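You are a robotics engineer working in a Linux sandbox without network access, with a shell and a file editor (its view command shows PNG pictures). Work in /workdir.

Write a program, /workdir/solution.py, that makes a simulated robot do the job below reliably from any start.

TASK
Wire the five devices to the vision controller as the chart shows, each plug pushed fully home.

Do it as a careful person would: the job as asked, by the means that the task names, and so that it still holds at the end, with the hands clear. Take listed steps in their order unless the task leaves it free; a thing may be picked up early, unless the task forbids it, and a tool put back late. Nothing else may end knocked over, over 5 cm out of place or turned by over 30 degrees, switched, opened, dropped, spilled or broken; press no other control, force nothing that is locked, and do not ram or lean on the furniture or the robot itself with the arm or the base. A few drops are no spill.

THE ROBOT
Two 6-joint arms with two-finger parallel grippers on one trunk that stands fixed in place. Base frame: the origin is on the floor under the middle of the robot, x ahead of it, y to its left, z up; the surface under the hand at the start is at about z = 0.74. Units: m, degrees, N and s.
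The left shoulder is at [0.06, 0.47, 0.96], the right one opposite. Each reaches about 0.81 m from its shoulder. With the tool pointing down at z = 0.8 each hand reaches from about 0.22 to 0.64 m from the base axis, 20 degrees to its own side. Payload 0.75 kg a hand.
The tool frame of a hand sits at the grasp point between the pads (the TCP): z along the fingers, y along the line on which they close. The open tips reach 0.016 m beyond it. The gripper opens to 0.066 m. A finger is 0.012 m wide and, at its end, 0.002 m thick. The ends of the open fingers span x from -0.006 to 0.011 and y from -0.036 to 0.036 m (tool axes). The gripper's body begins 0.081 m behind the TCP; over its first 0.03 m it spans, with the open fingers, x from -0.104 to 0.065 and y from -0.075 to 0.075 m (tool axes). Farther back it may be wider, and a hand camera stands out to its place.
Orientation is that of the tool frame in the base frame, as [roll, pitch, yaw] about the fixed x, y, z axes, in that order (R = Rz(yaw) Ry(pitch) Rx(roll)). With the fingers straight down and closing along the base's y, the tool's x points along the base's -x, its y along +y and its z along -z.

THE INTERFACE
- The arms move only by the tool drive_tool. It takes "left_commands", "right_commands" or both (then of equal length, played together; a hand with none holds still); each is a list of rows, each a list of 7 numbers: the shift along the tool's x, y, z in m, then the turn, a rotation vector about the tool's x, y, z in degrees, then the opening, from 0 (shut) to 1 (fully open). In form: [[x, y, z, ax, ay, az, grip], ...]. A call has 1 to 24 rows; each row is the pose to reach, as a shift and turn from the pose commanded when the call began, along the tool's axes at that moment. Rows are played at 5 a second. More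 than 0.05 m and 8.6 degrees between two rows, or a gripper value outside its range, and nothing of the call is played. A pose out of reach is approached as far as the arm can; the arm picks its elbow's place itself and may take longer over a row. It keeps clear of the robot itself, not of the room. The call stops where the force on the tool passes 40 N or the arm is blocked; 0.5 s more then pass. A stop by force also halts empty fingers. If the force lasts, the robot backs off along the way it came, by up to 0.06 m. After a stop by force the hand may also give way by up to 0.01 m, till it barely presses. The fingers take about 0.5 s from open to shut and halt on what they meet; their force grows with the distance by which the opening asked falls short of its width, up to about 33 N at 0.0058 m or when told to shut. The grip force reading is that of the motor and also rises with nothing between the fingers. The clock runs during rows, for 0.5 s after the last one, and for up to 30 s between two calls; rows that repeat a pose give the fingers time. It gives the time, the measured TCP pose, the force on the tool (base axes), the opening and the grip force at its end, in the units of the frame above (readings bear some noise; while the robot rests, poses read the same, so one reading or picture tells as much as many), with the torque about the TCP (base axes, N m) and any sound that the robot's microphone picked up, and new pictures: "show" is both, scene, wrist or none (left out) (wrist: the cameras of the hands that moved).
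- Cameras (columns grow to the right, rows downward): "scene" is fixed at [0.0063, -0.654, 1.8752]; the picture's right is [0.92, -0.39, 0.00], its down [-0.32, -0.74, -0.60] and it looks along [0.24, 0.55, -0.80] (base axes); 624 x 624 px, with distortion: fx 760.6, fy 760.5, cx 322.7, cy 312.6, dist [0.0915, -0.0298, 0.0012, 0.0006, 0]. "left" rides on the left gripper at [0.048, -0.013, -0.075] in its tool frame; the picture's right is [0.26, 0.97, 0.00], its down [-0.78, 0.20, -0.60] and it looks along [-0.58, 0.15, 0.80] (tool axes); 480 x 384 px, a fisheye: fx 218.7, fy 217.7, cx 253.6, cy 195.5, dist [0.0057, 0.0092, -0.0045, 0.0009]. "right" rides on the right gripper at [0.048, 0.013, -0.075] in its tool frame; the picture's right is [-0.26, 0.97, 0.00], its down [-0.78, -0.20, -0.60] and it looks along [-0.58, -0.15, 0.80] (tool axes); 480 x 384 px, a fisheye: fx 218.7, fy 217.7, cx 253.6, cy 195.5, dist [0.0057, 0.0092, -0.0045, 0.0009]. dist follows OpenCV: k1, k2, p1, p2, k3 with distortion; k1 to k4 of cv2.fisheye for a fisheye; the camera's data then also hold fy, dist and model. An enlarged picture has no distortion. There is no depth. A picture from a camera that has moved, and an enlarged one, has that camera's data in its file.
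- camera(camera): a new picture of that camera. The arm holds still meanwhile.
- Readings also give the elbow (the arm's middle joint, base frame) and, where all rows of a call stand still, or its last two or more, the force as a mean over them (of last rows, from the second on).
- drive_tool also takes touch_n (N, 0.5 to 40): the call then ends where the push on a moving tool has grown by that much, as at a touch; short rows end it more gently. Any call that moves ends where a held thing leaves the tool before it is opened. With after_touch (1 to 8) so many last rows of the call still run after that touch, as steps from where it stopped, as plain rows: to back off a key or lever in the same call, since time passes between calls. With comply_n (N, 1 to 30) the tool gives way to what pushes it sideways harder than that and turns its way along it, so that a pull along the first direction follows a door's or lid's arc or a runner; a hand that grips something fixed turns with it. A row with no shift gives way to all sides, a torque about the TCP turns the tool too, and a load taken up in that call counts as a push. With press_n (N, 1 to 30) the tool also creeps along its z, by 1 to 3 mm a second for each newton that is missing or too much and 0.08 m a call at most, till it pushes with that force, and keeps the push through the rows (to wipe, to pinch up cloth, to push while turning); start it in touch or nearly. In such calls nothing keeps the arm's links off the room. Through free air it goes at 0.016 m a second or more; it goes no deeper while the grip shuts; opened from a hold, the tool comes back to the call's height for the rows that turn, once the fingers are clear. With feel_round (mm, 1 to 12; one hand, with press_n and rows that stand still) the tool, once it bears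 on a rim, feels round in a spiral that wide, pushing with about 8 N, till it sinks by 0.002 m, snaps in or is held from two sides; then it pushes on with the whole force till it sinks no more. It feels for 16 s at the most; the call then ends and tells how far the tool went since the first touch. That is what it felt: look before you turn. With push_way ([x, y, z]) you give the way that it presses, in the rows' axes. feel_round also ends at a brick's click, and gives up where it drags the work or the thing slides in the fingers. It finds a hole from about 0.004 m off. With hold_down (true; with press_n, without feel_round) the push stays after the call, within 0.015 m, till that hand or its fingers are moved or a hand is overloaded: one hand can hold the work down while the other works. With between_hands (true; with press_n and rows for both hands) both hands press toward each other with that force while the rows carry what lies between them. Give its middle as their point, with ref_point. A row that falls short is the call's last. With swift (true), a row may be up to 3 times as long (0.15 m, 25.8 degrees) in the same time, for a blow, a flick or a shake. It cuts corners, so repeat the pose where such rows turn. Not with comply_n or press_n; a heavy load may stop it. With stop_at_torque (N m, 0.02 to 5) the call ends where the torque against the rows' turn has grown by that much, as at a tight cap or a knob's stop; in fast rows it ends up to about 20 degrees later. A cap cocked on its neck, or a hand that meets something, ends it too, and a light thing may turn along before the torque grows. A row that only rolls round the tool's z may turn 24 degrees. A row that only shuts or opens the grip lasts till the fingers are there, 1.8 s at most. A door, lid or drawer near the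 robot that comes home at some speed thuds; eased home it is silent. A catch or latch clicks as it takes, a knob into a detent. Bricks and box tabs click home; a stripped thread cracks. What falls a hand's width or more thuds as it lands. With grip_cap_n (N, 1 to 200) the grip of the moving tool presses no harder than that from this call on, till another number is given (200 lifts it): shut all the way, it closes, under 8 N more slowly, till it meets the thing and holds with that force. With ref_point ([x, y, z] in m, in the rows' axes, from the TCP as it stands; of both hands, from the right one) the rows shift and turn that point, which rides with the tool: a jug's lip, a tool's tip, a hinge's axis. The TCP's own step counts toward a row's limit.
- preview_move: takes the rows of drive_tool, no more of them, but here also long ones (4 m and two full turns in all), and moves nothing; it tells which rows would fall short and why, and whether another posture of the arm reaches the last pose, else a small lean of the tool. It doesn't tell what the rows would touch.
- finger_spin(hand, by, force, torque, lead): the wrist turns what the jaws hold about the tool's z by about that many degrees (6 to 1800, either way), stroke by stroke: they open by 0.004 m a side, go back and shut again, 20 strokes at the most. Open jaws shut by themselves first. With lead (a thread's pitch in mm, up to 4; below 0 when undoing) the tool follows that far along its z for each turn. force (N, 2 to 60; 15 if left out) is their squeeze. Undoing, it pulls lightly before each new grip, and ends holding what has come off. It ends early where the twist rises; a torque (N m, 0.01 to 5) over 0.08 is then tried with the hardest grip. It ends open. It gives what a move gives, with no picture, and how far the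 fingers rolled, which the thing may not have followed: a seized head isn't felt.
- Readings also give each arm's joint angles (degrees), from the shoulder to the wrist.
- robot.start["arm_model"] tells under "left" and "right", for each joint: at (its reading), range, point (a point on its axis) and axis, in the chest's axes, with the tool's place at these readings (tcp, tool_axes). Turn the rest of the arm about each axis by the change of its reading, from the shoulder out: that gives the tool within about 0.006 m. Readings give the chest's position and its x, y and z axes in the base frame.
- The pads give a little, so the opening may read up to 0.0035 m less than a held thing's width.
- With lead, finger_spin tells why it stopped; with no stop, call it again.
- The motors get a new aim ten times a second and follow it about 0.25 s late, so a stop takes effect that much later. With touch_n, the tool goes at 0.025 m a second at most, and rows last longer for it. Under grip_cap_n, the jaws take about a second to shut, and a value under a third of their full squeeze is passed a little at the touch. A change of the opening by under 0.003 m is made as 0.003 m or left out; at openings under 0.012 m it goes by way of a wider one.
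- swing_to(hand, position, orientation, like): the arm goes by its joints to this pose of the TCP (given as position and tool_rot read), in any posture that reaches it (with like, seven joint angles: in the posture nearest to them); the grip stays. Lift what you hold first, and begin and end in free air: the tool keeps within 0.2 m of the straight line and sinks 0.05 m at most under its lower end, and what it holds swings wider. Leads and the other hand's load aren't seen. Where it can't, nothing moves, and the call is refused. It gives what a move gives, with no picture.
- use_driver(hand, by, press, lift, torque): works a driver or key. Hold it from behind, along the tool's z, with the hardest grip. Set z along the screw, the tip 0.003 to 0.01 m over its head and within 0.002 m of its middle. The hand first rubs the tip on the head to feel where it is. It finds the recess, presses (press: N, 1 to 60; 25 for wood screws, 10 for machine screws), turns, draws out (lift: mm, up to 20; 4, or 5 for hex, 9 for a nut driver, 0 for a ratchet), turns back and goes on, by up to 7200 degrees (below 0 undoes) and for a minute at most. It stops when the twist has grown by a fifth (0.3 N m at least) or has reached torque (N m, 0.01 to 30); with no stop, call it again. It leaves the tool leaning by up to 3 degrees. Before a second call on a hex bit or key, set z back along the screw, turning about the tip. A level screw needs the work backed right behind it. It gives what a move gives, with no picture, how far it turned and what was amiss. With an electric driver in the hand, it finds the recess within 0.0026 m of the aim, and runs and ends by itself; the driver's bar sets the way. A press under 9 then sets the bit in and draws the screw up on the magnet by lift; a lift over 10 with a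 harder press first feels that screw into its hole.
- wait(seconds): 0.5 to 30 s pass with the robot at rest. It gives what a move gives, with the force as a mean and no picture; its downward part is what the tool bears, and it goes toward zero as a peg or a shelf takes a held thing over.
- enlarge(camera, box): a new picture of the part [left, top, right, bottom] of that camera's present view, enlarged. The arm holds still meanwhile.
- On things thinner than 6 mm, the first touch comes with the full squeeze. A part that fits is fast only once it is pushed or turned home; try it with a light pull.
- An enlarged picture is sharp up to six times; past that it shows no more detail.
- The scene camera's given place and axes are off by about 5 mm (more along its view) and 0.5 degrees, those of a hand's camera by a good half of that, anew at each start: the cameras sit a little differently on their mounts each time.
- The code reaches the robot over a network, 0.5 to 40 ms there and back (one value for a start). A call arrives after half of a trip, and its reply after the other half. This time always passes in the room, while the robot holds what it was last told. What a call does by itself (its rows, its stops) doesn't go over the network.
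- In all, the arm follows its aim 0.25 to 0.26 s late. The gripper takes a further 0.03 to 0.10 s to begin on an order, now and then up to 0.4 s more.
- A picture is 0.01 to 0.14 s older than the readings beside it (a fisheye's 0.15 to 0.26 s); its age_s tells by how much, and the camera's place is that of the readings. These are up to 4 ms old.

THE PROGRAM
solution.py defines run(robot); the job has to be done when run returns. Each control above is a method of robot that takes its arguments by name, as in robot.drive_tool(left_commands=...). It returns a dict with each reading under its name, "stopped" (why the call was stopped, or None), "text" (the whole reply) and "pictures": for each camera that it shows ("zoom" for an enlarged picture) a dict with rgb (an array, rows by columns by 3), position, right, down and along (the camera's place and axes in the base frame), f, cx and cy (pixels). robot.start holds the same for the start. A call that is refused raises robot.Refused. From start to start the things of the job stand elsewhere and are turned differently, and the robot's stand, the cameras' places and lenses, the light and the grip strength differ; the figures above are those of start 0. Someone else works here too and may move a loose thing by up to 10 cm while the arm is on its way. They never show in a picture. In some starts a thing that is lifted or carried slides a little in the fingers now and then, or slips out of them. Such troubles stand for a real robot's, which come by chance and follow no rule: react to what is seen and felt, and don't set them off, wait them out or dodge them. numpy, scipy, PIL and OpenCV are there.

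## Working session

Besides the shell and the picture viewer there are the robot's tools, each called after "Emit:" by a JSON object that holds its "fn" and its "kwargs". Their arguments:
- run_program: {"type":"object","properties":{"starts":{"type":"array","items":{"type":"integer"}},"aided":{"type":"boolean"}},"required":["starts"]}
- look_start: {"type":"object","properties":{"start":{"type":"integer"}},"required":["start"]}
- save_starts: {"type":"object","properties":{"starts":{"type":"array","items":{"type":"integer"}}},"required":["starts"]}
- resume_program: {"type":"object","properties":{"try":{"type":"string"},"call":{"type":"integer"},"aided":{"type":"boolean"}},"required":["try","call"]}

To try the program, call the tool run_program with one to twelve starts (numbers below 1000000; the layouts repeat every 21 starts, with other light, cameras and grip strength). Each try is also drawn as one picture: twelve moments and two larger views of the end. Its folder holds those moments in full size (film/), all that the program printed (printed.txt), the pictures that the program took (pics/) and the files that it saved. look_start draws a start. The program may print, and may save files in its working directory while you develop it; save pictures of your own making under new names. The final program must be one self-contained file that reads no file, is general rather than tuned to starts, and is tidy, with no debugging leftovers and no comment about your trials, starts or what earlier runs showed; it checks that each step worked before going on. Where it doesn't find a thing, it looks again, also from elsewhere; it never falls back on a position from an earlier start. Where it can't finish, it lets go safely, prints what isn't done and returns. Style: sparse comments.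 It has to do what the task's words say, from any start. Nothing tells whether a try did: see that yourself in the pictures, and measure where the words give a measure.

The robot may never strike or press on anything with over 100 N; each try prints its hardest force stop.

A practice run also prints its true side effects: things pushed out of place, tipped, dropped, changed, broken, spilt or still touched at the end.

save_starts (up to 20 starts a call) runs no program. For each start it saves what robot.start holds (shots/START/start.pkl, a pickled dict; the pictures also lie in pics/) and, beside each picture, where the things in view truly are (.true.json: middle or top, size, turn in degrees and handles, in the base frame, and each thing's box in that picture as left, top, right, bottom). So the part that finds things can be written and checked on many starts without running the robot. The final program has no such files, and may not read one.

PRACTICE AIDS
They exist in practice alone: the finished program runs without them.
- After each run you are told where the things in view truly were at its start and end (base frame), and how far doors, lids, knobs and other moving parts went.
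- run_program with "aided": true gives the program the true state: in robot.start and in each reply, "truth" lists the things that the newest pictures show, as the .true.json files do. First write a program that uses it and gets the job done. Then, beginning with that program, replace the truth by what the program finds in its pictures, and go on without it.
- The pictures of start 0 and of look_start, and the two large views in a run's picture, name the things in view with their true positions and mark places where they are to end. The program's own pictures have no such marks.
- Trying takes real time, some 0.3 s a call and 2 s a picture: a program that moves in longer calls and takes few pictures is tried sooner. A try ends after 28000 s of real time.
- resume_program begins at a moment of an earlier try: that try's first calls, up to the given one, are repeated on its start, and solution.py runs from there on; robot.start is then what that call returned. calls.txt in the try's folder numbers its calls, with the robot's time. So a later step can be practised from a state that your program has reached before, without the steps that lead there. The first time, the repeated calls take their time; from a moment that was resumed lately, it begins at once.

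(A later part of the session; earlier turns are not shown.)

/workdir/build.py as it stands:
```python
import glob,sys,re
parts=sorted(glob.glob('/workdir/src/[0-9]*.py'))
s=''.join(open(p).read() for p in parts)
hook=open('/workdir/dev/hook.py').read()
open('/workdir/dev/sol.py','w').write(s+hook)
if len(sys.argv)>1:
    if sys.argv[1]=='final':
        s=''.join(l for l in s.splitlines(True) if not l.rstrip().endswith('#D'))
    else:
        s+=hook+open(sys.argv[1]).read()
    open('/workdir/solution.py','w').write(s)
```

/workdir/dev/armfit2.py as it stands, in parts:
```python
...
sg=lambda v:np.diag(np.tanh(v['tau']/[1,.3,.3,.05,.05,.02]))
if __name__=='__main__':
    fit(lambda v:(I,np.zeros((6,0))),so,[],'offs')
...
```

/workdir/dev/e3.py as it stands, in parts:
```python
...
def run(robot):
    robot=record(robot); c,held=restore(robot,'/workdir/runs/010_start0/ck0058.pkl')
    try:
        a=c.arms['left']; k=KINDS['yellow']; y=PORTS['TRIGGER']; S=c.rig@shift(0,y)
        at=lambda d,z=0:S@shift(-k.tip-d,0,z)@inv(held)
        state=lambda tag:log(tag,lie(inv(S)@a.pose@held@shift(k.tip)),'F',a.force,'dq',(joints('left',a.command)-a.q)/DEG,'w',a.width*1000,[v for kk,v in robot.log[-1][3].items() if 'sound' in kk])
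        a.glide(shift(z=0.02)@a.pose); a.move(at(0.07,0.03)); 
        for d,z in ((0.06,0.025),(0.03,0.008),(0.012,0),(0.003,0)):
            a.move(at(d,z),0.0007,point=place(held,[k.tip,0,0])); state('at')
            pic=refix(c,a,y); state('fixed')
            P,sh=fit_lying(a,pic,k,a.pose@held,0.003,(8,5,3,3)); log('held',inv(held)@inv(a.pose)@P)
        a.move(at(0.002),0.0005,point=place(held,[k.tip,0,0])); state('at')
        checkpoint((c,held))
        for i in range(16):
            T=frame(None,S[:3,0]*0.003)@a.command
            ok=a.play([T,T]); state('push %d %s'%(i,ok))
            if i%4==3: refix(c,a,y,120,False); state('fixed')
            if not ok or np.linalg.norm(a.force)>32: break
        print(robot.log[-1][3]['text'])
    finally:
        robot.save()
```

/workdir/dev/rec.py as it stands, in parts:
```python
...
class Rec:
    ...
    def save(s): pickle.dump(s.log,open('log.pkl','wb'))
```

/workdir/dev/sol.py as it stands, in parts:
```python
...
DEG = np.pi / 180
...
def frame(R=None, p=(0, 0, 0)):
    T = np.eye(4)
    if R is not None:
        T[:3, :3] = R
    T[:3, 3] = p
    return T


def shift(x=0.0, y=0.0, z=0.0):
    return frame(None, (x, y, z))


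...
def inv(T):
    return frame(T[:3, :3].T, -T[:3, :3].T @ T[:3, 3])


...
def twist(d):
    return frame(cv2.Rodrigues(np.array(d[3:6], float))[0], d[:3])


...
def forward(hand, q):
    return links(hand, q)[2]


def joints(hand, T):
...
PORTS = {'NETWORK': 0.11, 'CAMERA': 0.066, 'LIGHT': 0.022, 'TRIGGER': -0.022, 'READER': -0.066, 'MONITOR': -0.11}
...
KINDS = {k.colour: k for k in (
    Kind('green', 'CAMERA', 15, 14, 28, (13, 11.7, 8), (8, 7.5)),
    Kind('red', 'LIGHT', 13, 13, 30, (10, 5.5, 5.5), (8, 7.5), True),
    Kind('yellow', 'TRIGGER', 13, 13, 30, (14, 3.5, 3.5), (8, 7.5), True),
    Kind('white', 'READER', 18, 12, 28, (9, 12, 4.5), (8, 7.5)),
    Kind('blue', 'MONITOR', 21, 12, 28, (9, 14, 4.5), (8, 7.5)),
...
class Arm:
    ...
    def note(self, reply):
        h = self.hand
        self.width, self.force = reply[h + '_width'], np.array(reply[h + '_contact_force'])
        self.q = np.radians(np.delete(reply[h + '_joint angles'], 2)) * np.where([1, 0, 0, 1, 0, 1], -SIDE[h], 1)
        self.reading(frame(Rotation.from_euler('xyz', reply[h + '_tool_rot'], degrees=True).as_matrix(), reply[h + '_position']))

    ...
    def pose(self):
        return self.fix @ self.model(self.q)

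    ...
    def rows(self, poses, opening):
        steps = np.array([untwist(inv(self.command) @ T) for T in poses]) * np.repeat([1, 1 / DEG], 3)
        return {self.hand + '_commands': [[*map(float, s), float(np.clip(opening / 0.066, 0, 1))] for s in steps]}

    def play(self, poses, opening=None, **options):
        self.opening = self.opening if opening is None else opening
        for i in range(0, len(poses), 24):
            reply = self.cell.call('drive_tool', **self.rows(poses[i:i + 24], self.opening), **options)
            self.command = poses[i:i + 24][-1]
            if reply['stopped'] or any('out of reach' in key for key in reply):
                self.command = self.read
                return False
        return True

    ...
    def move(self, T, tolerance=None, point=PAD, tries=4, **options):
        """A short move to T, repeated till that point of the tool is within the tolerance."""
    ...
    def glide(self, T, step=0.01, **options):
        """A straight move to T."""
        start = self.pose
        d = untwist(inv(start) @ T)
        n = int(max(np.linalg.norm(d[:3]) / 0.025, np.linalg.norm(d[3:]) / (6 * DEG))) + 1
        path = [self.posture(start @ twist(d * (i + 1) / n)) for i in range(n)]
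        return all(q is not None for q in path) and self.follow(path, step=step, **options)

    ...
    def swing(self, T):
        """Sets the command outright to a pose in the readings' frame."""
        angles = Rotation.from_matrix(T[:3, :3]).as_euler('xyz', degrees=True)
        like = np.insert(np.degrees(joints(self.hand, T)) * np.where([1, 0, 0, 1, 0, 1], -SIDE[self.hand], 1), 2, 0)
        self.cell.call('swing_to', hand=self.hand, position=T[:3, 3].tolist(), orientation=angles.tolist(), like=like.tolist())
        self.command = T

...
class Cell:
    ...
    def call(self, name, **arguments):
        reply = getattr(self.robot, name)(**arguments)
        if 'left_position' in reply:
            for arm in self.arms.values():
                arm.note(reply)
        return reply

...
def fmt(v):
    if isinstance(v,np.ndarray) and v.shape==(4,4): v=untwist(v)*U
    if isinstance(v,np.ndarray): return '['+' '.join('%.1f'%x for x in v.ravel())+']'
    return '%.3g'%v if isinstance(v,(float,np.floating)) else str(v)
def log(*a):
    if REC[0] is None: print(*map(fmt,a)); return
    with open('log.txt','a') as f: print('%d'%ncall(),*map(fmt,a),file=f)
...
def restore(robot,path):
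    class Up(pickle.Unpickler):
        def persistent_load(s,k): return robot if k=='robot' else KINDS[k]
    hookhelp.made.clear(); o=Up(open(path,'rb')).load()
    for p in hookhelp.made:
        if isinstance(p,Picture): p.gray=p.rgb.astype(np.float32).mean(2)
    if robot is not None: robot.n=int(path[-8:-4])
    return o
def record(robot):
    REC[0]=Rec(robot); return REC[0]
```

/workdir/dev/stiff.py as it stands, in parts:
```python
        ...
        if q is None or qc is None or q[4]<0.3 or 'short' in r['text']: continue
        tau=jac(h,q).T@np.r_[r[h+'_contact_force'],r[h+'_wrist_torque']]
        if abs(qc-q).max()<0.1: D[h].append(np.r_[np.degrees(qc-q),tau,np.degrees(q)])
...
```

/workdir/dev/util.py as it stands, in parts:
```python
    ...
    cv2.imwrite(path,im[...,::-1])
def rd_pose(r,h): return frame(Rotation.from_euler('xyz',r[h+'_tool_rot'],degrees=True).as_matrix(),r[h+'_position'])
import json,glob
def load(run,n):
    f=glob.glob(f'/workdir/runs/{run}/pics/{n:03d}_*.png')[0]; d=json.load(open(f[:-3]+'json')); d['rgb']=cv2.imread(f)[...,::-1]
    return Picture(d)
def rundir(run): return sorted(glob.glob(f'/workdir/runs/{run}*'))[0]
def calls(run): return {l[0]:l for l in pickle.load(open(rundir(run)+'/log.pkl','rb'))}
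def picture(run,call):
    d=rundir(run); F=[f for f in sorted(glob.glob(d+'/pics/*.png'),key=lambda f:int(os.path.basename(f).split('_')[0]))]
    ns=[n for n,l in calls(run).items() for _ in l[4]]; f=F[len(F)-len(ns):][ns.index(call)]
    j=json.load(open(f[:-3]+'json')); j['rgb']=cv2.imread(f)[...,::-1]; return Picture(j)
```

View /workdir/view/a.png

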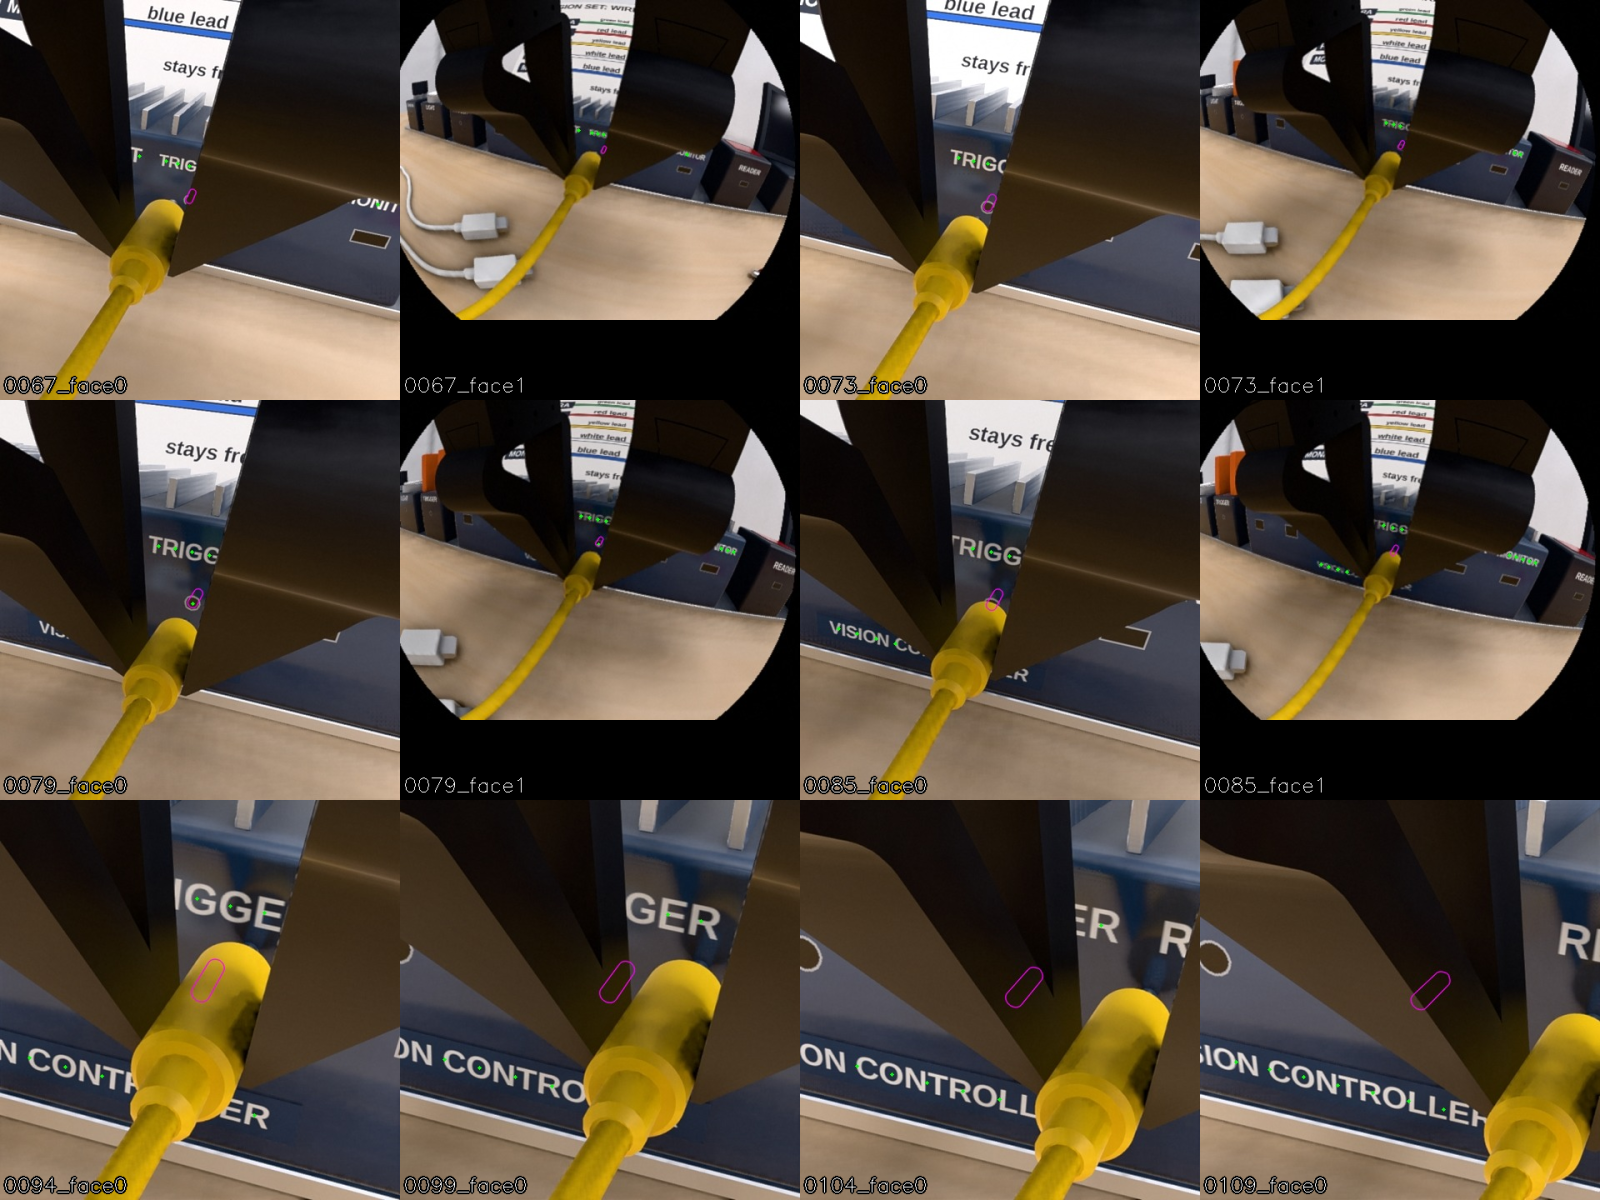

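```bash
cd /workdir; cat > dev/stiff2.py <<'EOF'
from util import *
def jac(h,q):
    T=forward(h,q); J=[]
    for k in np.eye(6):
        T2=forward(h,q+1e-6*k); J.append(np.r_[T2[:3,3]-T[:3,3],Rotation.from_matrix(T2[:3,:3]@T[:3,:3].T).as_rotvec()]/1e-6)
    return np.array(J).T
def track(run,h,cmd):
    out=[]
    L=pickle.load(open(rundir(run)+'/log.pkl','rb'))
    for l in L:
        n,name,kw,r=l[:4] if len(l)==5 else (0,*l)
        if name=='swing_to' and kw['hand']==h: cmd=frame(Rotation.from_euler('xyz',kw['orientation'],degrees=True).as_matrix(),kw['position'])
        elif name=='drive_tool' and h+'_commands' in kw:
            if cmd is None: continue
            cmd=cmd@twist(np.array(kw[h+'_commands'][-1][:6])*np.repeat([1,DEG],3))
            if r['stopped'] or any('out of reach' in k for k in r): cmd=None; continue
        else:
            if 'left_position' not in r or cmd is None or name!='wait': continue
        q=joints(h,rd_pose(r,h)); qc=joints(h,cmd)
        if q is None or qc is None: continue
        W=np.r_[r[h+'_contact_force'],r[h+'_wrist_torque']]
        out.append((n,q,qc,-jac(h,q).T@W))
    return out,cmd
if __name__=='__main__':
    A,cmd=track('010','left',None); B,_=track('011','left',cmd)
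    D=A+B
    dq=np.array([d[2]-d[1] for d in D]); tau=np.array([d[3] for d in D]); Q=np.array([d[1] for d in D])
    for j in range(6):
        p=np.polyfit(dq[:,j],tau[:,j],1); print(j,p,np.std(tau[:,j]-np.polyval(p,dq[:,j])))
    for d in D: print(d[0],fmt(d[1]/DEG),'dq',fmt((d[2]-d[1])/DEG),'tau',np.round(d[3],2))
EOF
cd dev; python3 stiff2.py
```

```text
0 [62.09  0.02] 0.4755570789982237
1 [38.83  0.04] 0.9785204813112229
2 [268.97   1.9 ] 1.3950481391508125
3 [46.14  0.13] 0.3339193585896055
4 [156.83  -0.11] 1.2870332132914701
5 [ 1.82 -0.  ] 0.04127098141723085
3 [7.9 -27.0 122.2 -0.1 85.7 8.0] dq [0.2 -0.7 0.0 0.1 -0.2 0.1] tau [0.09 0.13 1.6  0.18 0.68 0.03]
7 [-49.6 12.5 110.6 62.1 50.8 -86.0] dq [0.1 -0.1 -0.5 1.1 -0.5 -0.8] tau [-0.53  0.17 -1.35  0.43 -0.94  0.05]
8 [-66.5 24.3 107.5 81.7 40.4 -115.0] dq [0.2 -0.3 -0.9 0.0 -0.3 0.4] tau [-0.4   0.22 -1.19  0.35 -0.62  0.02]
11 [-51.7 29.9 96.3 35.4 42.0 -78.0] dq [0.0 -0.2 -0.8 0.3 0.0 -0.1] tau [-0.12 -0.2  -1.28  0.23 -0.73  0.02]
14 [-52.7 39.8 76.6 26.2 66.8 -99.2] dq [-0.1 -0.3 -0.9 -0.2 0.3 0.1] tau [-0.27 -0.   -1.85  0.15 -1.35 -0.05]
17 [-28.2 21.9 108.9 -4.8 39.7 -4.5] dq [0.2 -1.8 -0.2 -0.5 0.1 0.5] tau [-0.06 -0.43  1.71  0.01  1.1   0.01]
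18 [-17.8 13.6 122.6 -18.1 28.8 35.6] dq [0.2 -1.5 -0.1 -0.2 -0.3 0.1] tau [ 0.04 -0.55  1.52  0.03  0.79 -0.05]
21 [-20.9 11.4 124.4 14.1 27.6 -33.7] dq [0.1 -1.4 -0.3 -0.4 0.1 0.5] tau [-0.33 -0.37  1.61 -0.11  0.76  0.04]
24 [-39.5 43.1 47.0 -11.6 103.2 -40.0] dq [-0.1 -0.1 -1.5 -0.1 0.7 -0.3] tau [ 0.16 -1.22 -2.69 -0.26 -1.98  0.03]
28 [-51.1 20.8 85.0 -13.4 86.1 -48.9] dq [-0.1 -1.6 -0.3 -0.2 -0.0 -0.4] tau [-0.15 -0.35  2.06  0.13  1.58 -0.02]
32 [-49.7 23.1 104.0 -32.3 35.9 44.7] dq [0.2 -0.3 -0.0 -0.3 -0.4 0.5] tau [ 0.18  0.77  1.02  0.13  0.24 -0.04]
33 [-49.3 23.6 106.2 -34.3 30.0 56.4] dq [-0.0 -0.4 0.2 -0.6 -0.8 0.6] tau [-0.19  1.56  0.98  0.07  0.06 -0.02]
34 [-49.3 28.9 108.4 -44.8 22.9 68.3] dq [-0.1 -0.2 -0.4 0.5 -0.0 -0.9] tau [ 0.    1.47  1.07  0.05  0.07 -0.08]
36 [-49.3 32.4 107.5 -49.9 21.3 73.4] dq [-0.1 -0.1 -1.0 0.1 0.0 -0.3] tau [ 0.45  0.47 -1.04 -0.12 -0.72 -0.05]
37 [-49.3 32.6 107.9 -50.8 21.1 74.6] dq [-0.1 -0.3 -0.2 0.6 0.2 -0.8] tau [ 0.09  1.45  1.23  0.1   0.26 -0.05]
38 [-49.4 32.6 108.0 -50.3 21.9 73.8] dq [-0.0 -1.7 -0.1 -0.4 0.1 -0.1] tau [-0.35 -1.32  0.23  0.01  0.55  0.03]
39 [-49.3 32.4 108.2 -50.7 21.5 73.5] dq [-0.0 -1.7 -0.2 0.0 -0.2 -0.3] tau [-0.39 -1.22  1.35  0.07  0.72 -0.04]
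40 [-49.4 32.5 107.8 -50.2 21.3 73.4] dq [0.1 -1.8 -0.7 -0.5 -0.1 0.3] tau [ 0.15 -1.59 -0.82 -0.12 -0.21 -0.03]
42 [-49.3 33.7 108.3 -52.8 20.3 77.6] dq [-0.0 -0.2 -0.2 0.2 0.0 -0.2] tau [ 0.87  0.78  0.06  0.11 -0.27  0.01]
43 [-49.3 33.7 108.2 -52.2 20.4 76.5] dq [0.1 -0.3 -0.8 -0.7 0.1 0.4] tau [ 0.34 -0.23 -1.51 -0.09 -0.5   0.06]
44 [-49.2 33.7 107.8 -53.1 20.7 76.3] dq [0.1 -1.8 -0.5 -0.8 -0.1 0.5] tau [ 0.3  -1.62 -0.71 -0.08  0.04 -0.  ]
45 [-49.2 33.6 107.9 -53.6 20.6 77.1] dq [0.1 -1.7 0.0 -0.3 -0.2 0.5] tau [ 0.12 -1.31  1.02  0.1   0.52 -0.02]
46 [-49.2 33.6 108.5 -54.1 20.4 78.0] dq [0.0 -0.1 -0.4 0.5 -0.1 -0.4] tau [ 0.12  1.06  0.64  0.05 -0.11 -0.04]
48 [-49.2 34.8 108.0 -54.8 19.9 78.9] dq [-0.1 -0.0 -0.8 -1.3 -0.2 1.4] tau [ 0.33  0.78 -0.81 -0.09 -0.63 -0.04]
49 [-49.2 35.0 107.9 -56.4 19.8 80.5] dq [-0.1 -0.1 -0.7 -0.6 -0.1 0.7] tau [ 0.23  0.75 -0.62 -0.12 -0.51 -0.07]
50 [-49.2 34.9 107.9 -55.8 19.8 80.9] dq [-0.2 -1.8 -0.3 0.5 -0.1 -0.7] tau [-0.26 -1.65  0.69  0.11  0.52  0.05]
51 [-49.2 34.8 108.1 -56.1 19.5 80.4] dq [-0.1 -1.7 -0.4 0.9 0.2 -1.3] tau [-0.62 -1.23  1.04 -0.02  0.65 -0.08]
52 [-49.2 35.0 107.7 -55.0 19.9 78.4] dq [-0.2 -0.2 -0.5 -0.2 -0.0 0.1] tau [-0.11  1.93 -1.23 -0.21 -0.52 -0.04]
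54 [-49.1 35.0 107.7 -55.0 19.9 78.3] dq [-0.2 -0.2 -0.5 -0.2 0.0 0.2] tau [-0.02  1.69 -0.85 -0.14 -0.45 -0.04]
56 [-49.1 28.0 107.7 -42.0 24.7 64.7] dq [0.1 -1.8 -0.5 -0.0 -0.0 -0.1] tau [ 0.44 -1.54  0.03 -0.07  0.34 -0.09]
59 [-48.9 25.3 107.6 -38.5 27.0 60.8] dq [-0.1 -1.7 -0.6 0.2 -0.1 -0.3] tau [-0.02 -2.11 -0.9  -0.09  0.12  0.03]
60 [-55.8 36.6 86.0 8.8 44.1 -34.1] dq [-0.2 -0.3 -0.8 0.3 0.2 -0.4] tau [-0.78  0.01 -1.72 -0.08 -1.08  0.01]
61 [-59.0 42.6 75.8 30.2 52.3 -77.4] dq [-0.1 -0.4 -0.6 0.6 -0.1 -0.7] tau [-0.45 -0.35 -2.19  0.3  -1.41  0.01]
62 [-58.0 43.9 74.2 30.8 52.2 -75.9] dq [0.0 -0.4 -0.7 0.2 -0.3 0.1] tau [-0.3  -0.41 -2.08  0.26 -1.44  0.  ]
63 [-58.0 44.0 74.0 29.5 52.1 -77.1] dq [-0.2 -0.5 -0.6 0.2 -0.3 -0.2] tau [-0.7  -0.06 -1.51  0.05 -1.23 -0.  ]
64 [-58.2 43.9 74.0 30.2 52.1 -76.7] dq [-0.1 -1.8 -0.3 0.3 -0.3 0.2] tau [-0.2  -1.21  0.2   0.07  0.6   0.04]
65 [-58.2 43.9 74.0 30.1 51.9 -76.5] dq [0.1 -1.9 -0.2 0.5 -0.1 0.1] tau [ 0.76 -0.22  2.03 -0.11  1.53  0.02]
68 [-55.2 48.9 67.9 29.4 51.5 -72.6] dq [0.0 -0.5 -0.6 0.1 -0.1 -0.1] tau [-0.18  0.17 -1.6   0.14 -1.21 -0.04]
69 [-55.3 48.9 67.9 29.3 51.7 -72.8] dq [-0.1 -1.9 -0.6 0.1 -0.1 -0.2] tau [ 1.25 -0.77  1.06  0.17  1.21  0.  ]
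70 [-55.3 48.8 68.1 29.4 51.3 -73.1] dq [-0.0 -1.9 -0.8 0.1 0.2 0.1] tau [ 0.83 -0.75  1.65 -0.01  1.58 -0.01]
71 [-55.3 48.8 68.1 29.4 51.3 -73.1] dq [-0.0 -1.8 -0.8 0.1 0.2 0.2] tau [ 1.21 -0.26  2.01  0.01  1.68 -0.01]
74 [-53.8 51.3 64.5 28.8 51.6 -70.7] dq [0.1 -0.1 -1.3 -0.2 0.4 0.3] tau [-0.65 -0.65 -2.44  0.18 -1.69 -0.04]
75 [-53.8 52.0 63.3 28.4 52.5 -70.4] dq [0.2 -0.4 -0.6 -0.1 -0.3 0.2] tau [-0.76 -0.49 -2.35  0.11 -1.7  -0.05]
76 [-53.7 52.0 64.1 28.8 51.7 -70.7] dq [0.2 -2.3 -0.4 0.1 -0.1 0.0] tau [ 0.99 -0.64  2.04 -0.04  1.87  0.  ]
77 [-53.7 51.7 63.9 28.2 51.5 -70.3] dq [0.2 -2.3 -0.6 0.2 -0.0 0.0] tau [ 0.73 -0.84  1.5   0.02  1.5  -0.  ]
80 [-52.5 52.5 62.4 27.8 51.3 -69.0] dq [-0.0 -0.5 -1.0 -0.2 0.2 0.2] tau [-0.53  0.09 -1.44 -0.   -1.19 -0.04]
81 [-52.8 52.5 62.2 27.7 51.8 -68.9] dq [-0.0 -0.5 -1.1 -0.5 0.4 0.4] tau [-0.27 -1.34 -2.54  0.24 -1.47 -0.07]
82 [-52.8 52.5 61.1 26.9 52.6 -68.2] dq [0.0 -2.4 -0.2 0.0 -0.4 -0.1] tau [ 0.52 -0.54  1.86 -0.09  1.7  -0.01]
83 [-52.8 52.5 61.7 27.3 52.1 -68.5] dq [0.1 -2.4 0.0 0.2 -0.3 -0.2] tau [ 0.92 -0.89  1.34  0.1   1.5   0.01]
86 [-52.8 52.9 61.6 27.3 52.1 -68.3] dq [0.1 -0.5 -0.4 0.0 0.0 -0.1] tau [-0.26  0.5  -0.18 -0.06 -0.4  -0.  ]
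87 [-52.6 52.8 61.8 27.4 52.0 -68.3] dq [0.1 -0.4 -0.7 0.0 0.5 -0.0] tau [-0.09  1.01  0.7  -0.07  0.16  0.04]
88 [-52.6 52.9 61.3 27.4 53.1 -68.4] dq [0.0 -0.5 -0.6 0.0 -0.1 0.0] tau [-0.25  0.31 -1.   -0.03 -1.   -0.04]
89 [-52.6 52.9 61.4 27.2 52.5 -68.1] dq [-0.1 -2.4 0.0 0.2 -0.3 -0.2] tau [ 0.2  -1.31 -0.06  0.03  0.57 -0.04]
90 [-52.6 52.9 61.2 27.0 52.7 -67.7] dq [0.2 -2.1 -0.6 0.1 -0.2 -0.0] tau [ 0.75 -1.57 -0.51  0.24  0.36 -0.06]
91 [-52.5 52.9 60.3 26.7 53.1 -67.2] dq [0.3 -1.6 -0.5 0.3 -0.4 -0.1] tau [ 0.41 -1.54 -1.97  0.41 -0.92 -0.  ]
92 [-52.6 52.9 60.0 26.3 53.2 -66.8] dq [0.6 -1.2 -1.1 0.4 -0.2 0.0] tau [ 0.3  -2.02 -2.61  0.49 -1.28 -0.01]
93 [-52.7 53.0 58.8 25.8 53.9 -66.2] dq [1.0 -0.8 -0.8 0.7 -0.6 -0.1] tau [ 0.67 -2.25 -4.02  0.75 -2.38 -0.02]
95 [-52.7 53.1 58.4 25.6 54.1 -66.0] dq [1.3 -0.5 -1.3 0.8 -0.5 0.2] tau [ 1.33 -1.74 -4.16  0.95 -2.7   0.05]
96 [-52.8 53.8 57.0 25.1 54.7 -65.3] dq [1.6 -0.7 -0.8 1.0 -0.8 0.0] tau [ 1.53 -1.49 -4.35  0.99 -3.02  0.04]
97 [-52.9 54.1 56.5 25.0 54.8 -65.1] dq [1.9 -0.6 -1.2 0.9 -0.7 0.3] tau [ 1.55 -1.79 -4.66  1.02 -3.16  0.03]
98 [-53.0 54.8 55.3 24.6 55.4 -64.7] dq [2.3 -0.7 -1.0 1.1 -0.9 0.4] tau [ 2.38 -1.56 -4.68  1.21 -3.29  0.03]
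100 [-53.0 55.2 54.5 24.2 55.8 -64.2] dq [2.5 -0.6 -1.2 1.2 -0.9 0.5] tau [ 2.48 -2.15 -5.37  1.36 -3.7   0.04]
101 [-53.1 55.7 53.5 24.0 56.3 -63.9] dq [2.9 -0.7 -1.2 1.2 -1.1 0.6] tau [ 2.99 -1.83 -5.35  1.48 -3.85  0.07]
102 [-53.3 56.4 52.3 23.7 56.7 -63.4] dq [3.2 -0.8 -1.1 1.3 -1.1 0.6] tau [ 2.93 -1.85 -5.65  1.48 -4.2   0.04]
103 [-53.3 56.9 51.3 23.4 57.2 -62.9] dq [3.5 -0.8 -1.2 1.4 -1.2 0.6] tau [ 3.73 -1.5  -5.43  1.62 -4.16  0.05]
105 [-53.4 57.4 50.4 23.0 57.7 -62.5] dq [3.8 -0.7 -1.4 1.5 -1.3 0.8] tau [ 4.79 -2.44 -6.25  2.04 -4.5   0.07]
106 [-53.4 58.2 49.0 22.6 58.2 -61.8] dq [4.1 -0.9 -1.2 1.7 -1.4 0.6] tau [ 5.37 -1.7  -5.14  2.01 -3.98  0.07]
107 [-53.5 58.6 48.3 22.4 58.3 -61.7] dq [4.4 -0.7 -1.6 1.6 -1.0 1.0] tau [ 4.94 -2.22 -6.42  2.06 -4.96  0.08]
108 [-53.6 59.4 46.9 22.1 59.2 -61.3] dq [4.7 -0.8 -1.4 1.7 -1.4 1.1] tau [ 4.94 -2.36 -6.77  2.13 -5.37  0.12]
```

```bash
cd /workdir; cat > dev/t9.py <<'EOF'
from stiff2 import *
np.set_printoptions(precision=2)
h='left'
c,held=restore(None,'/workdir/runs/010_start0/ck0058.pkl'); a=c.arms[h]
L=calls('011'); cmd=a.command
for n,l in L.items():
    r=l[3]
    if l[1]=='drive_tool':
        rows=np.array(l[2][h+'_commands']); cmd=cmd@twist(rows[-1][:6]*np.repeat([1,DEG],3))
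        qj=np.delete(r[h+'_joint angles'],2)*np.where([1,0,0,1,0,1],-1,1); qi=joints(h,rd_pose(r,h))/DEG
        print(n,len(rows),'qj',qj,'ik-qj',qi-qj,'pos',(rd_pose(r,h)[:3,3]-forward(h,qj*DEG)[:3,3])*1000,'dq',joints(h,cmd)/DEG-qj)
    elif l[1]=='enlarge':
        p=picture('011',n); T=p.pose@inv(a.rated_mount); print('      cam ik-qj',joints(h,T)/DEG-qj,(T[:3,3]-forward(h,qj*DEG)[:3,3])*1000)
EOF
cd dev; python3 t9.py
```

```text
59 3 qj [-48.9  25.3 107.6 -38.4  27.1  60.8] ik-qj [-0.03  0.01  0.04 -0.06 -0.07 -0.03] pos [-0.17 -0.08 -0.17] dq [-0.09 -1.73 -0.6   0.15 -0.15 -0.37]
60 24 qj [-55.8  36.6  86.    8.8  44.1 -34.1] ik-qj [ 0.01 -0.01  0.02 -0.02 -0.04  0.05] pos [ 0.02 -0.01  0.01] dq [-0.17 -0.27 -0.81  0.28  0.16 -0.4 ]
61 12 qj [-59.   42.6  75.8  30.1  52.3 -77.3] ik-qj [-0.04 -0.03  0.01  0.06 -0.02 -0.06] pos [-0.16 -0.33  0.34] dq [-0.16 -0.43 -0.61  0.68 -0.1  -0.71]
62 2 qj [-58.   43.9  74.2  30.7  52.2 -75.8] ik-qj [-0.03 -0.02  0.02  0.07  0.01 -0.13] pos [-0.1  -0.1   0.21] dq [-0.   -0.45 -0.72  0.23 -0.27 -0.06]
63 2 qj [-58.   44.   73.9  29.5  52.1 -77. ] ik-qj [-0.03 -0.04  0.05  0.04 -0.03 -0.05] pos [-0.2 -0.1  0.2] dq [-0.22 -0.59 -0.53  0.19 -0.32 -0.21]
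64 2 qj [-58.1  44.   73.9  30.   52.1 -76.5] ik-qj [-0.07 -0.06  0.08  0.19 -0.04 -0.2 ] pos [-0.22 -0.23  0.4 ] dq [-0.19 -1.9  -0.22  0.48 -0.33  0.01]
65 2 qj [-58.2  43.9  73.9  30.1  52.  -76.4] ik-qj [ 0.05 -0.01  0.14  0.04 -0.14 -0.07] pos [ 0.18  0.48 -0.54] dq [ 0.13 -1.9  -0.09  0.49 -0.23  0.05]
      cam ik-qj [ 0.02  0.    0.17  0.17 -0.13 -0.28] [ 0.14  0.63 -0.7 ]
68 3 qj [-55.2  48.9  67.9  29.3  51.4 -72.5] ik-qj [ 0.01  0.03 -0.03  0.06  0.07 -0.14] pos [ 0.23  0.3  -0.07] dq [ 0.02 -0.49 -0.6   0.17 -0.05 -0.23]
69 2 qj [-55.3  48.9  67.9  29.3  51.7 -72.7] ik-qj [ 0.01 -0.01  0.    0.01 -0.02 -0.09] pos [ 0.09 -0.    0.07] dq [-0.07 -1.94 -0.58  0.14 -0.14 -0.3 ]
70 2 qj [-55.3  48.8  68.   29.3  51.3 -73.1] ik-qj [ 0.02  0.    0.12  0.08 -0.01 -0.04] pos [-0.06  0.7  -0.58] dq [-0.03 -1.89 -0.68  0.15  0.22  0.05]
71 2 qj [-55.3  48.8  68.1  29.3  51.3 -73.1] ik-qj [ 0.02 -0.02  0.02  0.07  0.01 -0.03] pos [0.25 0.25 0.17] dq [-0.   -1.84 -0.78  0.14  0.22  0.17]
      cam ik-qj [-0.02 -0.01  0.1   0.15 -0.07 -0.21] [-0.03  0.17 -0.26]
74 3 qj [-53.8  51.3  64.5  28.8  51.6 -70.6] ik-qj [ 0.01 -0.04  0.03  0.    0.02 -0.07] pos [0.04 0.16 0.28] dq [ 0.1  -0.17 -1.31 -0.19  0.39  0.27]
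75 2 qj [-53.8  52.   63.3  28.3  52.5 -70.3] ik-qj [-0.04 -0.03  0.    0.08 -0.03 -0.13] pos [ 0.   -0.36  0.45] dq [ 0.17 -0.48 -0.64  0.   -0.34  0.1 ]
76 2 qj [-53.7  52.   64.1  28.8  51.8 -70.6] ik-qj [-0.02 -0.03  0.04  0.04 -0.06 -0.14] pos [-0.04 -0.15  0.18] dq [ 0.2  -2.29 -0.34  0.15 -0.13 -0.14]
77 2 qj [-53.7  51.7  63.9  28.2  51.6 -70.3] ik-qj [ 0.02 -0.02  0.04  0.02 -0.08 -0.02] pos [0.23 0.07 0.05] dq [ 0.2  -2.31 -0.55  0.21 -0.12  0.  ]
      cam ik-qj [ 0.03 -0.05  0.16  0.1  -0.19 -0.19] [ 0.28  0.28 -0.17]
80 2 qj [-52.5  52.5  62.4  27.7  51.4 -68.8] ik-qj [-0.03 -0.03  0.03  0.11 -0.09 -0.15] pos [ 0.13 -0.3   0.37] dq [-0.06 -0.49 -0.94 -0.07  0.16  0.08]
81 2 qj [-52.8  52.6  62.1  27.7  51.8 -68.8] ik-qj [-0.03 -0.06  0.06  0.04 -0.04 -0.13] pos [-0.2  -0.25  0.34] dq [-0.05 -0.6  -1.01 -0.44  0.31  0.29]
82 2 qj [-52.8  52.6  61.1  26.9  52.7 -68.1] ik-qj [-0.02 -0.07  0.05  0.02 -0.13 -0.13] pos [ 0.02 -0.5   0.59] dq [-0.01 -2.43 -0.11  0.06 -0.49 -0.22]
83 2 qj [-52.8  52.5  61.7  27.2  52.  -68.4] ik-qj [-0.03  0.02 -0.03  0.14  0.06 -0.09] pos [0.11 0.05 0.1 ] dq [ 0.04 -2.4  -0.02  0.35 -0.22 -0.34]
      cam ik-qj [-0.02 -0.01  0.12  0.19 -0.06 -0.26] [-0.02  0.36 -0.35]
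86 2 qj [-52.7  52.8  61.7  27.3  52.1 -68.2] ik-qj [-0.07  0.07 -0.08  0.02 -0.01 -0.07] pos [-0.32 -0.71 -0.2 ] dq [ 0.03 -0.39 -0.44  0.07 -0.   -0.16]
87 2 qj [-52.6  52.9  61.7  27.3  52.1 -68.2] ik-qj [-0.04 -0.08  0.1   0.06 -0.14 -0.12] pos [-0.2  -0.48  0.45] dq [ 0.01 -0.5  -0.63  0.07  0.37 -0.15]
88 2 qj [-52.6  53.   61.2  27.2  53.1 -68.2] ik-qj [-0.04 -0.07  0.11  0.16  0.01 -0.15] pos [-0.16  0.18  0.34] dq [-0.03 -0.6  -0.5   0.17 -0.13 -0.15]
89 2 qj [-52.6  52.9  61.3  27.1  52.6 -68. ] ik-qj [-0.02 -0.03  0.12  0.12 -0.14 -0.09] pos [-0.02  0.   -0.21] dq [-0.07 -2.46  0.13  0.27 -0.41 -0.26]
90 2 qj [-52.6  52.9  61.2  27.   52.7 -67.6] ik-qj [-0.    0.01 -0.01  0.04 -0.03 -0.12] pos [ 0.12 -0.09 -0.  ] dq [ 0.18 -2.04 -0.59  0.16 -0.26 -0.17]
91 2 qj [-52.5  52.9  60.3  26.5  53.1 -67.1] ik-qj [-0.02  0.03 -0.03  0.16 -0.02 -0.09] pos [ 0.24 -0.12  0.06] dq [ 0.32 -1.61 -0.53  0.45 -0.4  -0.17]
92 2 qj [-52.5  52.9  59.9  26.3  53.3 -66.7] ik-qj [-0.06 -0.    0.09  0.02 -0.12 -0.11] pos [-0.51 -0.39 -0.39] dq [ 0.57 -1.18 -0.99  0.44 -0.32 -0.08]
93 2 qj [-52.7  52.9  58.9  25.8  53.8 -66.2] ik-qj [ 0.01  0.06 -0.1  -0.01  0.09 -0.02] pos [ 0.11  0.04 -0.1 ] dq [ 1.01 -0.73 -0.87  0.73 -0.54 -0.08]
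      cam ik-qj [-0.03 -0.03  0.15  0.11 -0.11 -0.22] [-0.24  0.14 -0.36]
95 2 qj [-52.7  53.2  58.2  25.5  54.2 -65.9] ik-qj [-0.02 -0.07  0.19  0.06 -0.14 -0.13] pos [-0.32  0.08 -0.18] dq [ 1.25 -0.58 -1.07  0.81 -0.64  0.12]
96 2 qj [-52.8  53.8  57.   25.1  54.7 -65.3] ik-qj [-0.01  0.03 -0.02 -0.03 -0.01 -0.01] pos [-0.12 -0.09 -0.3 ] dq [ 1.59 -0.71 -0.79  1.   -0.83  0.02]
97 2 qj [-52.9  54.1  56.4  24.9  54.9 -65. ] ik-qj [-0.01  0.04  0.07  0.08 -0.06 -0.11] pos [-0.11  0.19 -0.74] dq [ 1.93 -0.53 -1.13  0.98 -0.71  0.22]
98 2 qj [-53.   54.8  55.3  24.5  55.4 -64.6] ik-qj [ 0.01 -0.03 -0.    0.1   0.01 -0.08] pos [0.35 0.16 0.41] dq [ 2.27 -0.74 -1.    1.16 -0.88  0.33]
      cam ik-qj [-0.01 -0.14  0.22  0.14 -0.08 -0.2 ] [-0.11  0.4   0.4 ]
100 2 qj [-53.   55.2  54.5  24.2  55.8 -64.2] ik-qj [-0.04 -0.02  0.03  0.04 -0.03 -0.02] pos [-0.21 -0.26  0.13] dq [ 2.5  -0.64 -1.2   1.24 -0.93  0.43]
101 2 qj [-53.1  55.8  53.4  23.9  56.4 -63.7] ik-qj [-0.05 -0.07  0.11  0.13 -0.11 -0.17] pos [-0.13 -0.25  0.29] dq [ 2.84 -0.72 -1.12  1.32 -1.17  0.44]
102 2 qj [-53.2  56.4  52.3  23.6  56.7 -63.2] ik-qj [-0.05 -0.    0.01  0.14  0.05 -0.15] pos [-0.21 -0.03  0.04] dq [ 3.17 -0.79 -1.08  1.4  -1.09  0.46]
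103 2 qj [-53.3  56.9  51.3  23.3  57.2 -62.7] ik-qj [-0.01  0.04  0.02  0.07 -0.   -0.18] pos [-0.04  0.18 -0.45] dq [ 3.5  -0.74 -1.16  1.47 -1.2   0.47]
      cam ik-qj [ 0.   -0.01  0.18  0.08 -0.13 -0.23] [-0.11  0.43 -0.84]
105 2 qj [-53.3  57.4  50.4  23.   57.7 -62.4] ik-qj [-0.06  0.05 -0.02  0.04 -0.03 -0.11] pos [-0.36 -0.46 -0.35] dq [ 3.73 -0.67 -1.38  1.55 -1.28  0.69]
106 2 qj [-53.4  58.2  49.   22.6  58.2 -61.8] ik-qj [-0.04  0.    0.02  0.    0.    0.  ] pos [-0.39 -0.22 -0.12] dq [ 4.05 -0.89 -1.14  1.72 -1.35  0.61]
107 2 qj [-53.5  58.7  48.2  22.4  58.4 -61.6] ik-qj [-0.02 -0.06  0.08  0.04 -0.07 -0.09] pos [-0.1  -0.15  0.27] dq [ 4.38 -0.78 -1.54  1.69 -1.1   0.94]
108 2 qj [-53.6  59.4  46.9  22.   59.1 -61.2] ik-qj [ 0.01 -0.04 -0.05  0.12  0.06 -0.07] pos [0.47 0.15 0.77] dq [ 4.7  -0.85 -1.49  1.86 -1.32  1.07]
      cam ik-qj [-0.01 -0.14  0.23  0.18 -0.11 -0.2 ] [0.14 0.42 0.41]
```

```bash
cd /workdir; cat > dev/e4.py <<'EOF'


def run(robot):
    robot=record(robot); c,held=restore(robot,'/workdir/runs/010_start0/ck0058.pkl'); D=[]
    try:
        a=c.arms['left']; k=KINDS['yellow']; y=PORTS['TRIGGER']; S=c.rig@shift(0,y)
        at=lambda d,z=0:S@shift(-k.tip-d,0,z)@inv(held)
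        a.glide(shift(z=0.02)@a.pose); a.move(at(0.07,0.04)); 
        q0=joints('left',a.command); amp=np.array([0.5,1.2,-1,1,1,1])*DEG
        def go(qs,tag):
            a.play([forward('left',q) for q in qs]); r=robot.log[-1][3]
            D.append((tag,qs[-1],a.q.copy(),np.delete(r['left_joint angles'],2)*np.where([1,0,0,1,0,1],-1,1),a.force.copy()))
        for u in np.r_[np.arange(0,2,0.08),np.arange(2,-2,-0.1),np.arange(-2,0.1,0.1)]: go([q0+u*amp],'ramp')
        for i in range(3): go([q0],'hold')
        rng=np.random.default_rng(0)
        d=np.array([0.2,1.3,0.8,0.6,0.5,0.6])*DEG
        for i in range(16):
            q=q0+rng.uniform(-1,1,6)*0.6*DEG
            go([q+d*(-1)**j*(1-j/12) for j in range(13)],'dither1')
        for i in range(16):
            q=q0+rng.uniform(-1,1,6)*0.6*DEG
            go([q+d*(-1)**(j//2)*(1-(j//2)/9) for j in range(19)],'dither2')
    finally:
        robot.save(); pickle.dump(D,open('D.pkl','wb'))
EOF
python3 build.py dev/e4.py
```

```text
(no output)
```

Emit:
{"fn": "resume_program", "kwargs": {"try": "010_start0", "call": 58}}

```text
start 0: the program ran to its end; ended at 284 s after 124 calls; force stops 0; side effects: barrier lead b is still touched; picture: runs/012_start0/film.png
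truly, at the start (base frame, m): green lead middle [0.24, -0.104, 0.743]; green plug middle [0.185, 0.074, 0.747], turned 11.0 degrees; green plug middle [0.229, 0.07, 0.747], turned 11.0 degrees; red lead middle [0.327, -0.289, 0.743]; red plug middle [0.373, -0.124, 0.746], turned -23.0 degrees; red plug middle [0.407, -0.151, 0.746], turned -23.0 degrees; yellow lead middle [0.264, 0.194, 0.743]; yellow plug middle [0.291, 0.037, 0.746], turned -170.0 degrees; yellow plug middle [0.33, 0.057, 0.746], turned -170.0 degrees; white lead middle [0.38, 0.204, 0.743]; white plug middle [0.381, 0.065, 0.746], turned -143.0 degrees; white plug middle [0.407, 0.1, 0.746], turned -143.0 degrees; blue lead middle [0.353, 0.351, 0.743]; blue plug middle [0.305, 0.197, 0.746], turned 170.0 degrees; blue plug middle [0.348, 0.201, 0.746], turned 170.0 degrees
truly, at the end (base frame, m): green lead middle [0.24, -0.104, 0.743]; green plug middle [0.185, 0.074, 0.747], turned 11.0 degrees; green plug middle [0.229, 0.07, 0.747], turned 11.0 degrees; red lead middle [0.327, -0.289, 0.743]; red plug middle [0.373, -0.124, 0.746], turned -23.0 degrees; red plug middle [0.407, -0.151, 0.746], turned -23.0 degrees; yellow lead middle [0.274, 0.086, 0.76]; yellow plug middle [0.31, -0.068, 0.747], turned -160.0 degrees; yellow plug middle [0.415, 0.029, 0.809], turned -90.0 degrees; white lead middle [0.38, 0.204, 0.743]; white plug middle [0.381, 0.065, 0.746], turned -143.0 degrees; white plug middle [0.407, 0.1, 0.746], turned -143.0 degrees; blue lead middle [0.353, 0.351, 0.743]; blue plug middle [0.305, 0.197, 0.746], turned 170.0 degrees; blue plug middle [0.348, 0.201, 0.746], turned 170.0 degrees; wiring chart middle [0.771, 0.071, 0.903], turned -92.0 degrees
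```

```bash
cd /workdir; python3 -c "import matplotlib" ; cat > dev/plot.py <<'EOF'
import numpy as np,cv2
def plot(series,w=520,h=380,title=''):
    im=np.full((h,w,3),255,np.uint8); X=np.concatenate([s[0] for s in series]); Y=np.concatenate([s[1] for s in series])
    x0,x1,y0,y1=X.min(),X.max(),Y.min(),Y.max()+1e-9
    f=lambda x,y:np.int32(np.c_[50+(x-x0)/(x1-x0)*(w-60),h-25-(y-y0)/(y1-y0)*(h-50)])
    for t in np.linspace(0,1,5):
        p=f(np.array([x0+t*(x1-x0)]),np.array([y0+t*(y1-y0)]))[0]
        cv2.line(im,(50,p[1]),(w,p[1]),(220,220,220)); cv2.line(im,(p[0],20),(p[0],h-25),(220,220,220))
        cv2.putText(im,'%.2f'%(y0+t*(y1-y0)),(0,p[1]),0,0.4,(0,0,0)); cv2.putText(im,'%.2f'%(x0+t*(x1-x0)),(p[0]-25,h-8),0,0.4,(0,0,0))
    for k,s in enumerate(series):
        col=[(200,0,0),(0,0,220),(0,150,0),(150,0,150),(0,140,200)][k%5]; P=f(np.asarray(s[0]),np.asarray(s[1]))
        if len(s)<3: cv2.polylines(im,[P],False,col,1,cv2.LINE_AA)
        for p in P: cv2.circle(im,tuple(p),2,col,-1)
    cv2.putText(im,title,(60,14),0,0.5,(0,0,0)); return im
def save(ims,n):
    while len(ims)%n: ims.append(0*ims[0])
    cv2.imwrite('/workdir/view/a.png',np.vstack([np.hstack(ims[i:i+n]) for i in range(0,len(ims),n)]))
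EOF
cd dev; python3 - <<'EOF'
from util import *; from plot import *
D=pickle.load(open(rundir('012')+'/D.pkl','rb'))
R=[d for d in D if d[0] in('ramp','hold')]; C=np.array([d[1] for d in R])/DEG; Q=np.array([d[2] for d in R])/DEG; QJ=np.array([d[3] for d in R])
save([plot([(C[:,j],Q[:,j]),(C[:,j],QJ[:,j])],title='joint %d'%j) for j in range(6)],3)
for t in('dither1','dither2'):
    E=np.array([d[1]/DEG-d[3] for d in D if d[0]==t]); print(t,E.mean(0),E.std(0))
EOF
```

```text
dither1 [-0.02 -1.04 -0.59  0.21 -0.01 -0.15] [0.05 0.25 0.13 0.09 0.16 0.14]
dither2 [-0.02 -1.03 -0.75  0.24  0.07 -0.2 ] [0.08 0.18 0.18 0.1  0.11 0.12]Traceback (most recent call last):
  File "<string>", line 1, in <module>
    import matplotlib
ModuleNotFoundError: No module named 'matplotlib'
```

View /workdir/view/a.png

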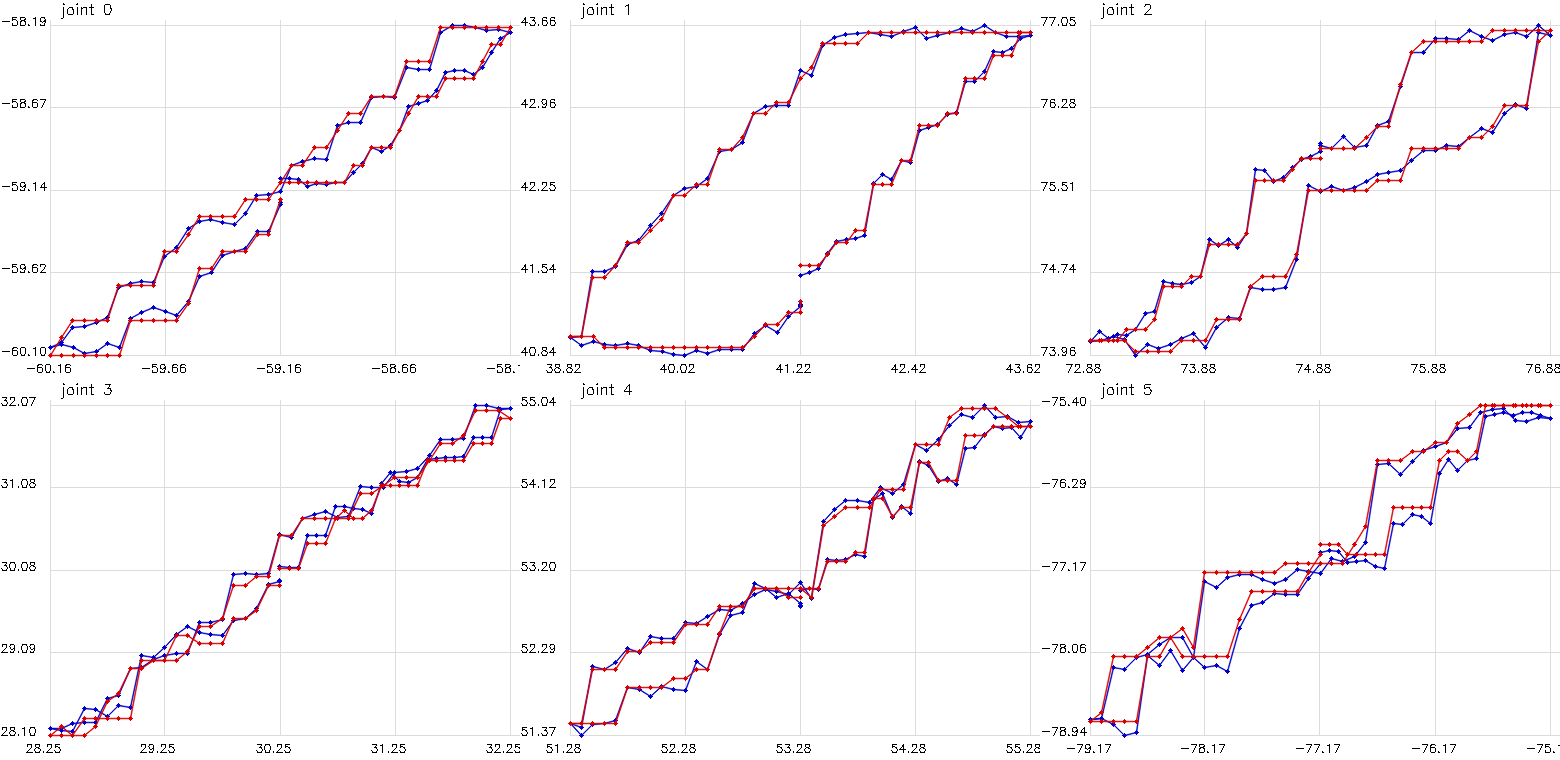

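```bash
cd /workdir/dev; python3 - <<'EOF'
from util import *; from plot import *
D=pickle.load(open(rundir('012')+'/D.pkl','rb'))
R=[d for d in D if d[0] in('ramp',)]; C=np.array([d[1] for d in R]); Q=np.array([d[2] for d in R])
E=np.zeros((len(R),6)); 
for seg in (range(0,25),range(25,65),range(65,len(R))):
    s=list(seg); s2=s[5:] if s[0]==0 else s[17:]
    lag=(C-Q)[s2].mean(0); print(lag/DEG)
    for i in s:
        A=forward('left',C[i]-lag); B=forward('left',Q[i]); E[i]=np.r_[(B-A)[:3,3],Rotation.from_matrix(B[:3,:3]@A[:3,:3].T).as_rotvec()]*U
    print(E[s2].std(0))
n=np.arange(len(R)); E=np.clip(E,-3,3)
save([plot([(n,E[:,j]) for j in (0,1,2)],w=1500,title='pos'),plot([(n,E[:,j]) for j in (3,4,5)],w=1500,title='rot'),plot([(n,(C-Q)[:,j]/DEG) for j in (0,1,2,4)],w=1500,title='dq')],1)
for t in('dither1','dither2'):
    X=[d for d in D if d[0]==t]; lag=np.mean([d[1]-d[2] for d in X],0)
    print(t,np.array([(forward('left',d[2])-forward('left',d[1]-lag))[:3,3]*1000 for d in X]).std(0))
EOF
```

```text
[ 0.13 -0.14 -1.03  0.18  0.25  0.16]
[0.36 0.34 0.32 0.17 0.1  0.07]
[-0.09 -2.15 -0.1   0.1  -0.19 -0.39]
[0.52 0.46 0.74 0.18 0.14 0.14]
[ 0.13 -0.09 -0.91  0.36  0.21 -0.01]
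[0.31 0.17 0.33 0.08 0.08 0.11]
dither1 [0.57 0.79 2.5 ]
dither2 [0.58 0.92 1.5 ]
```

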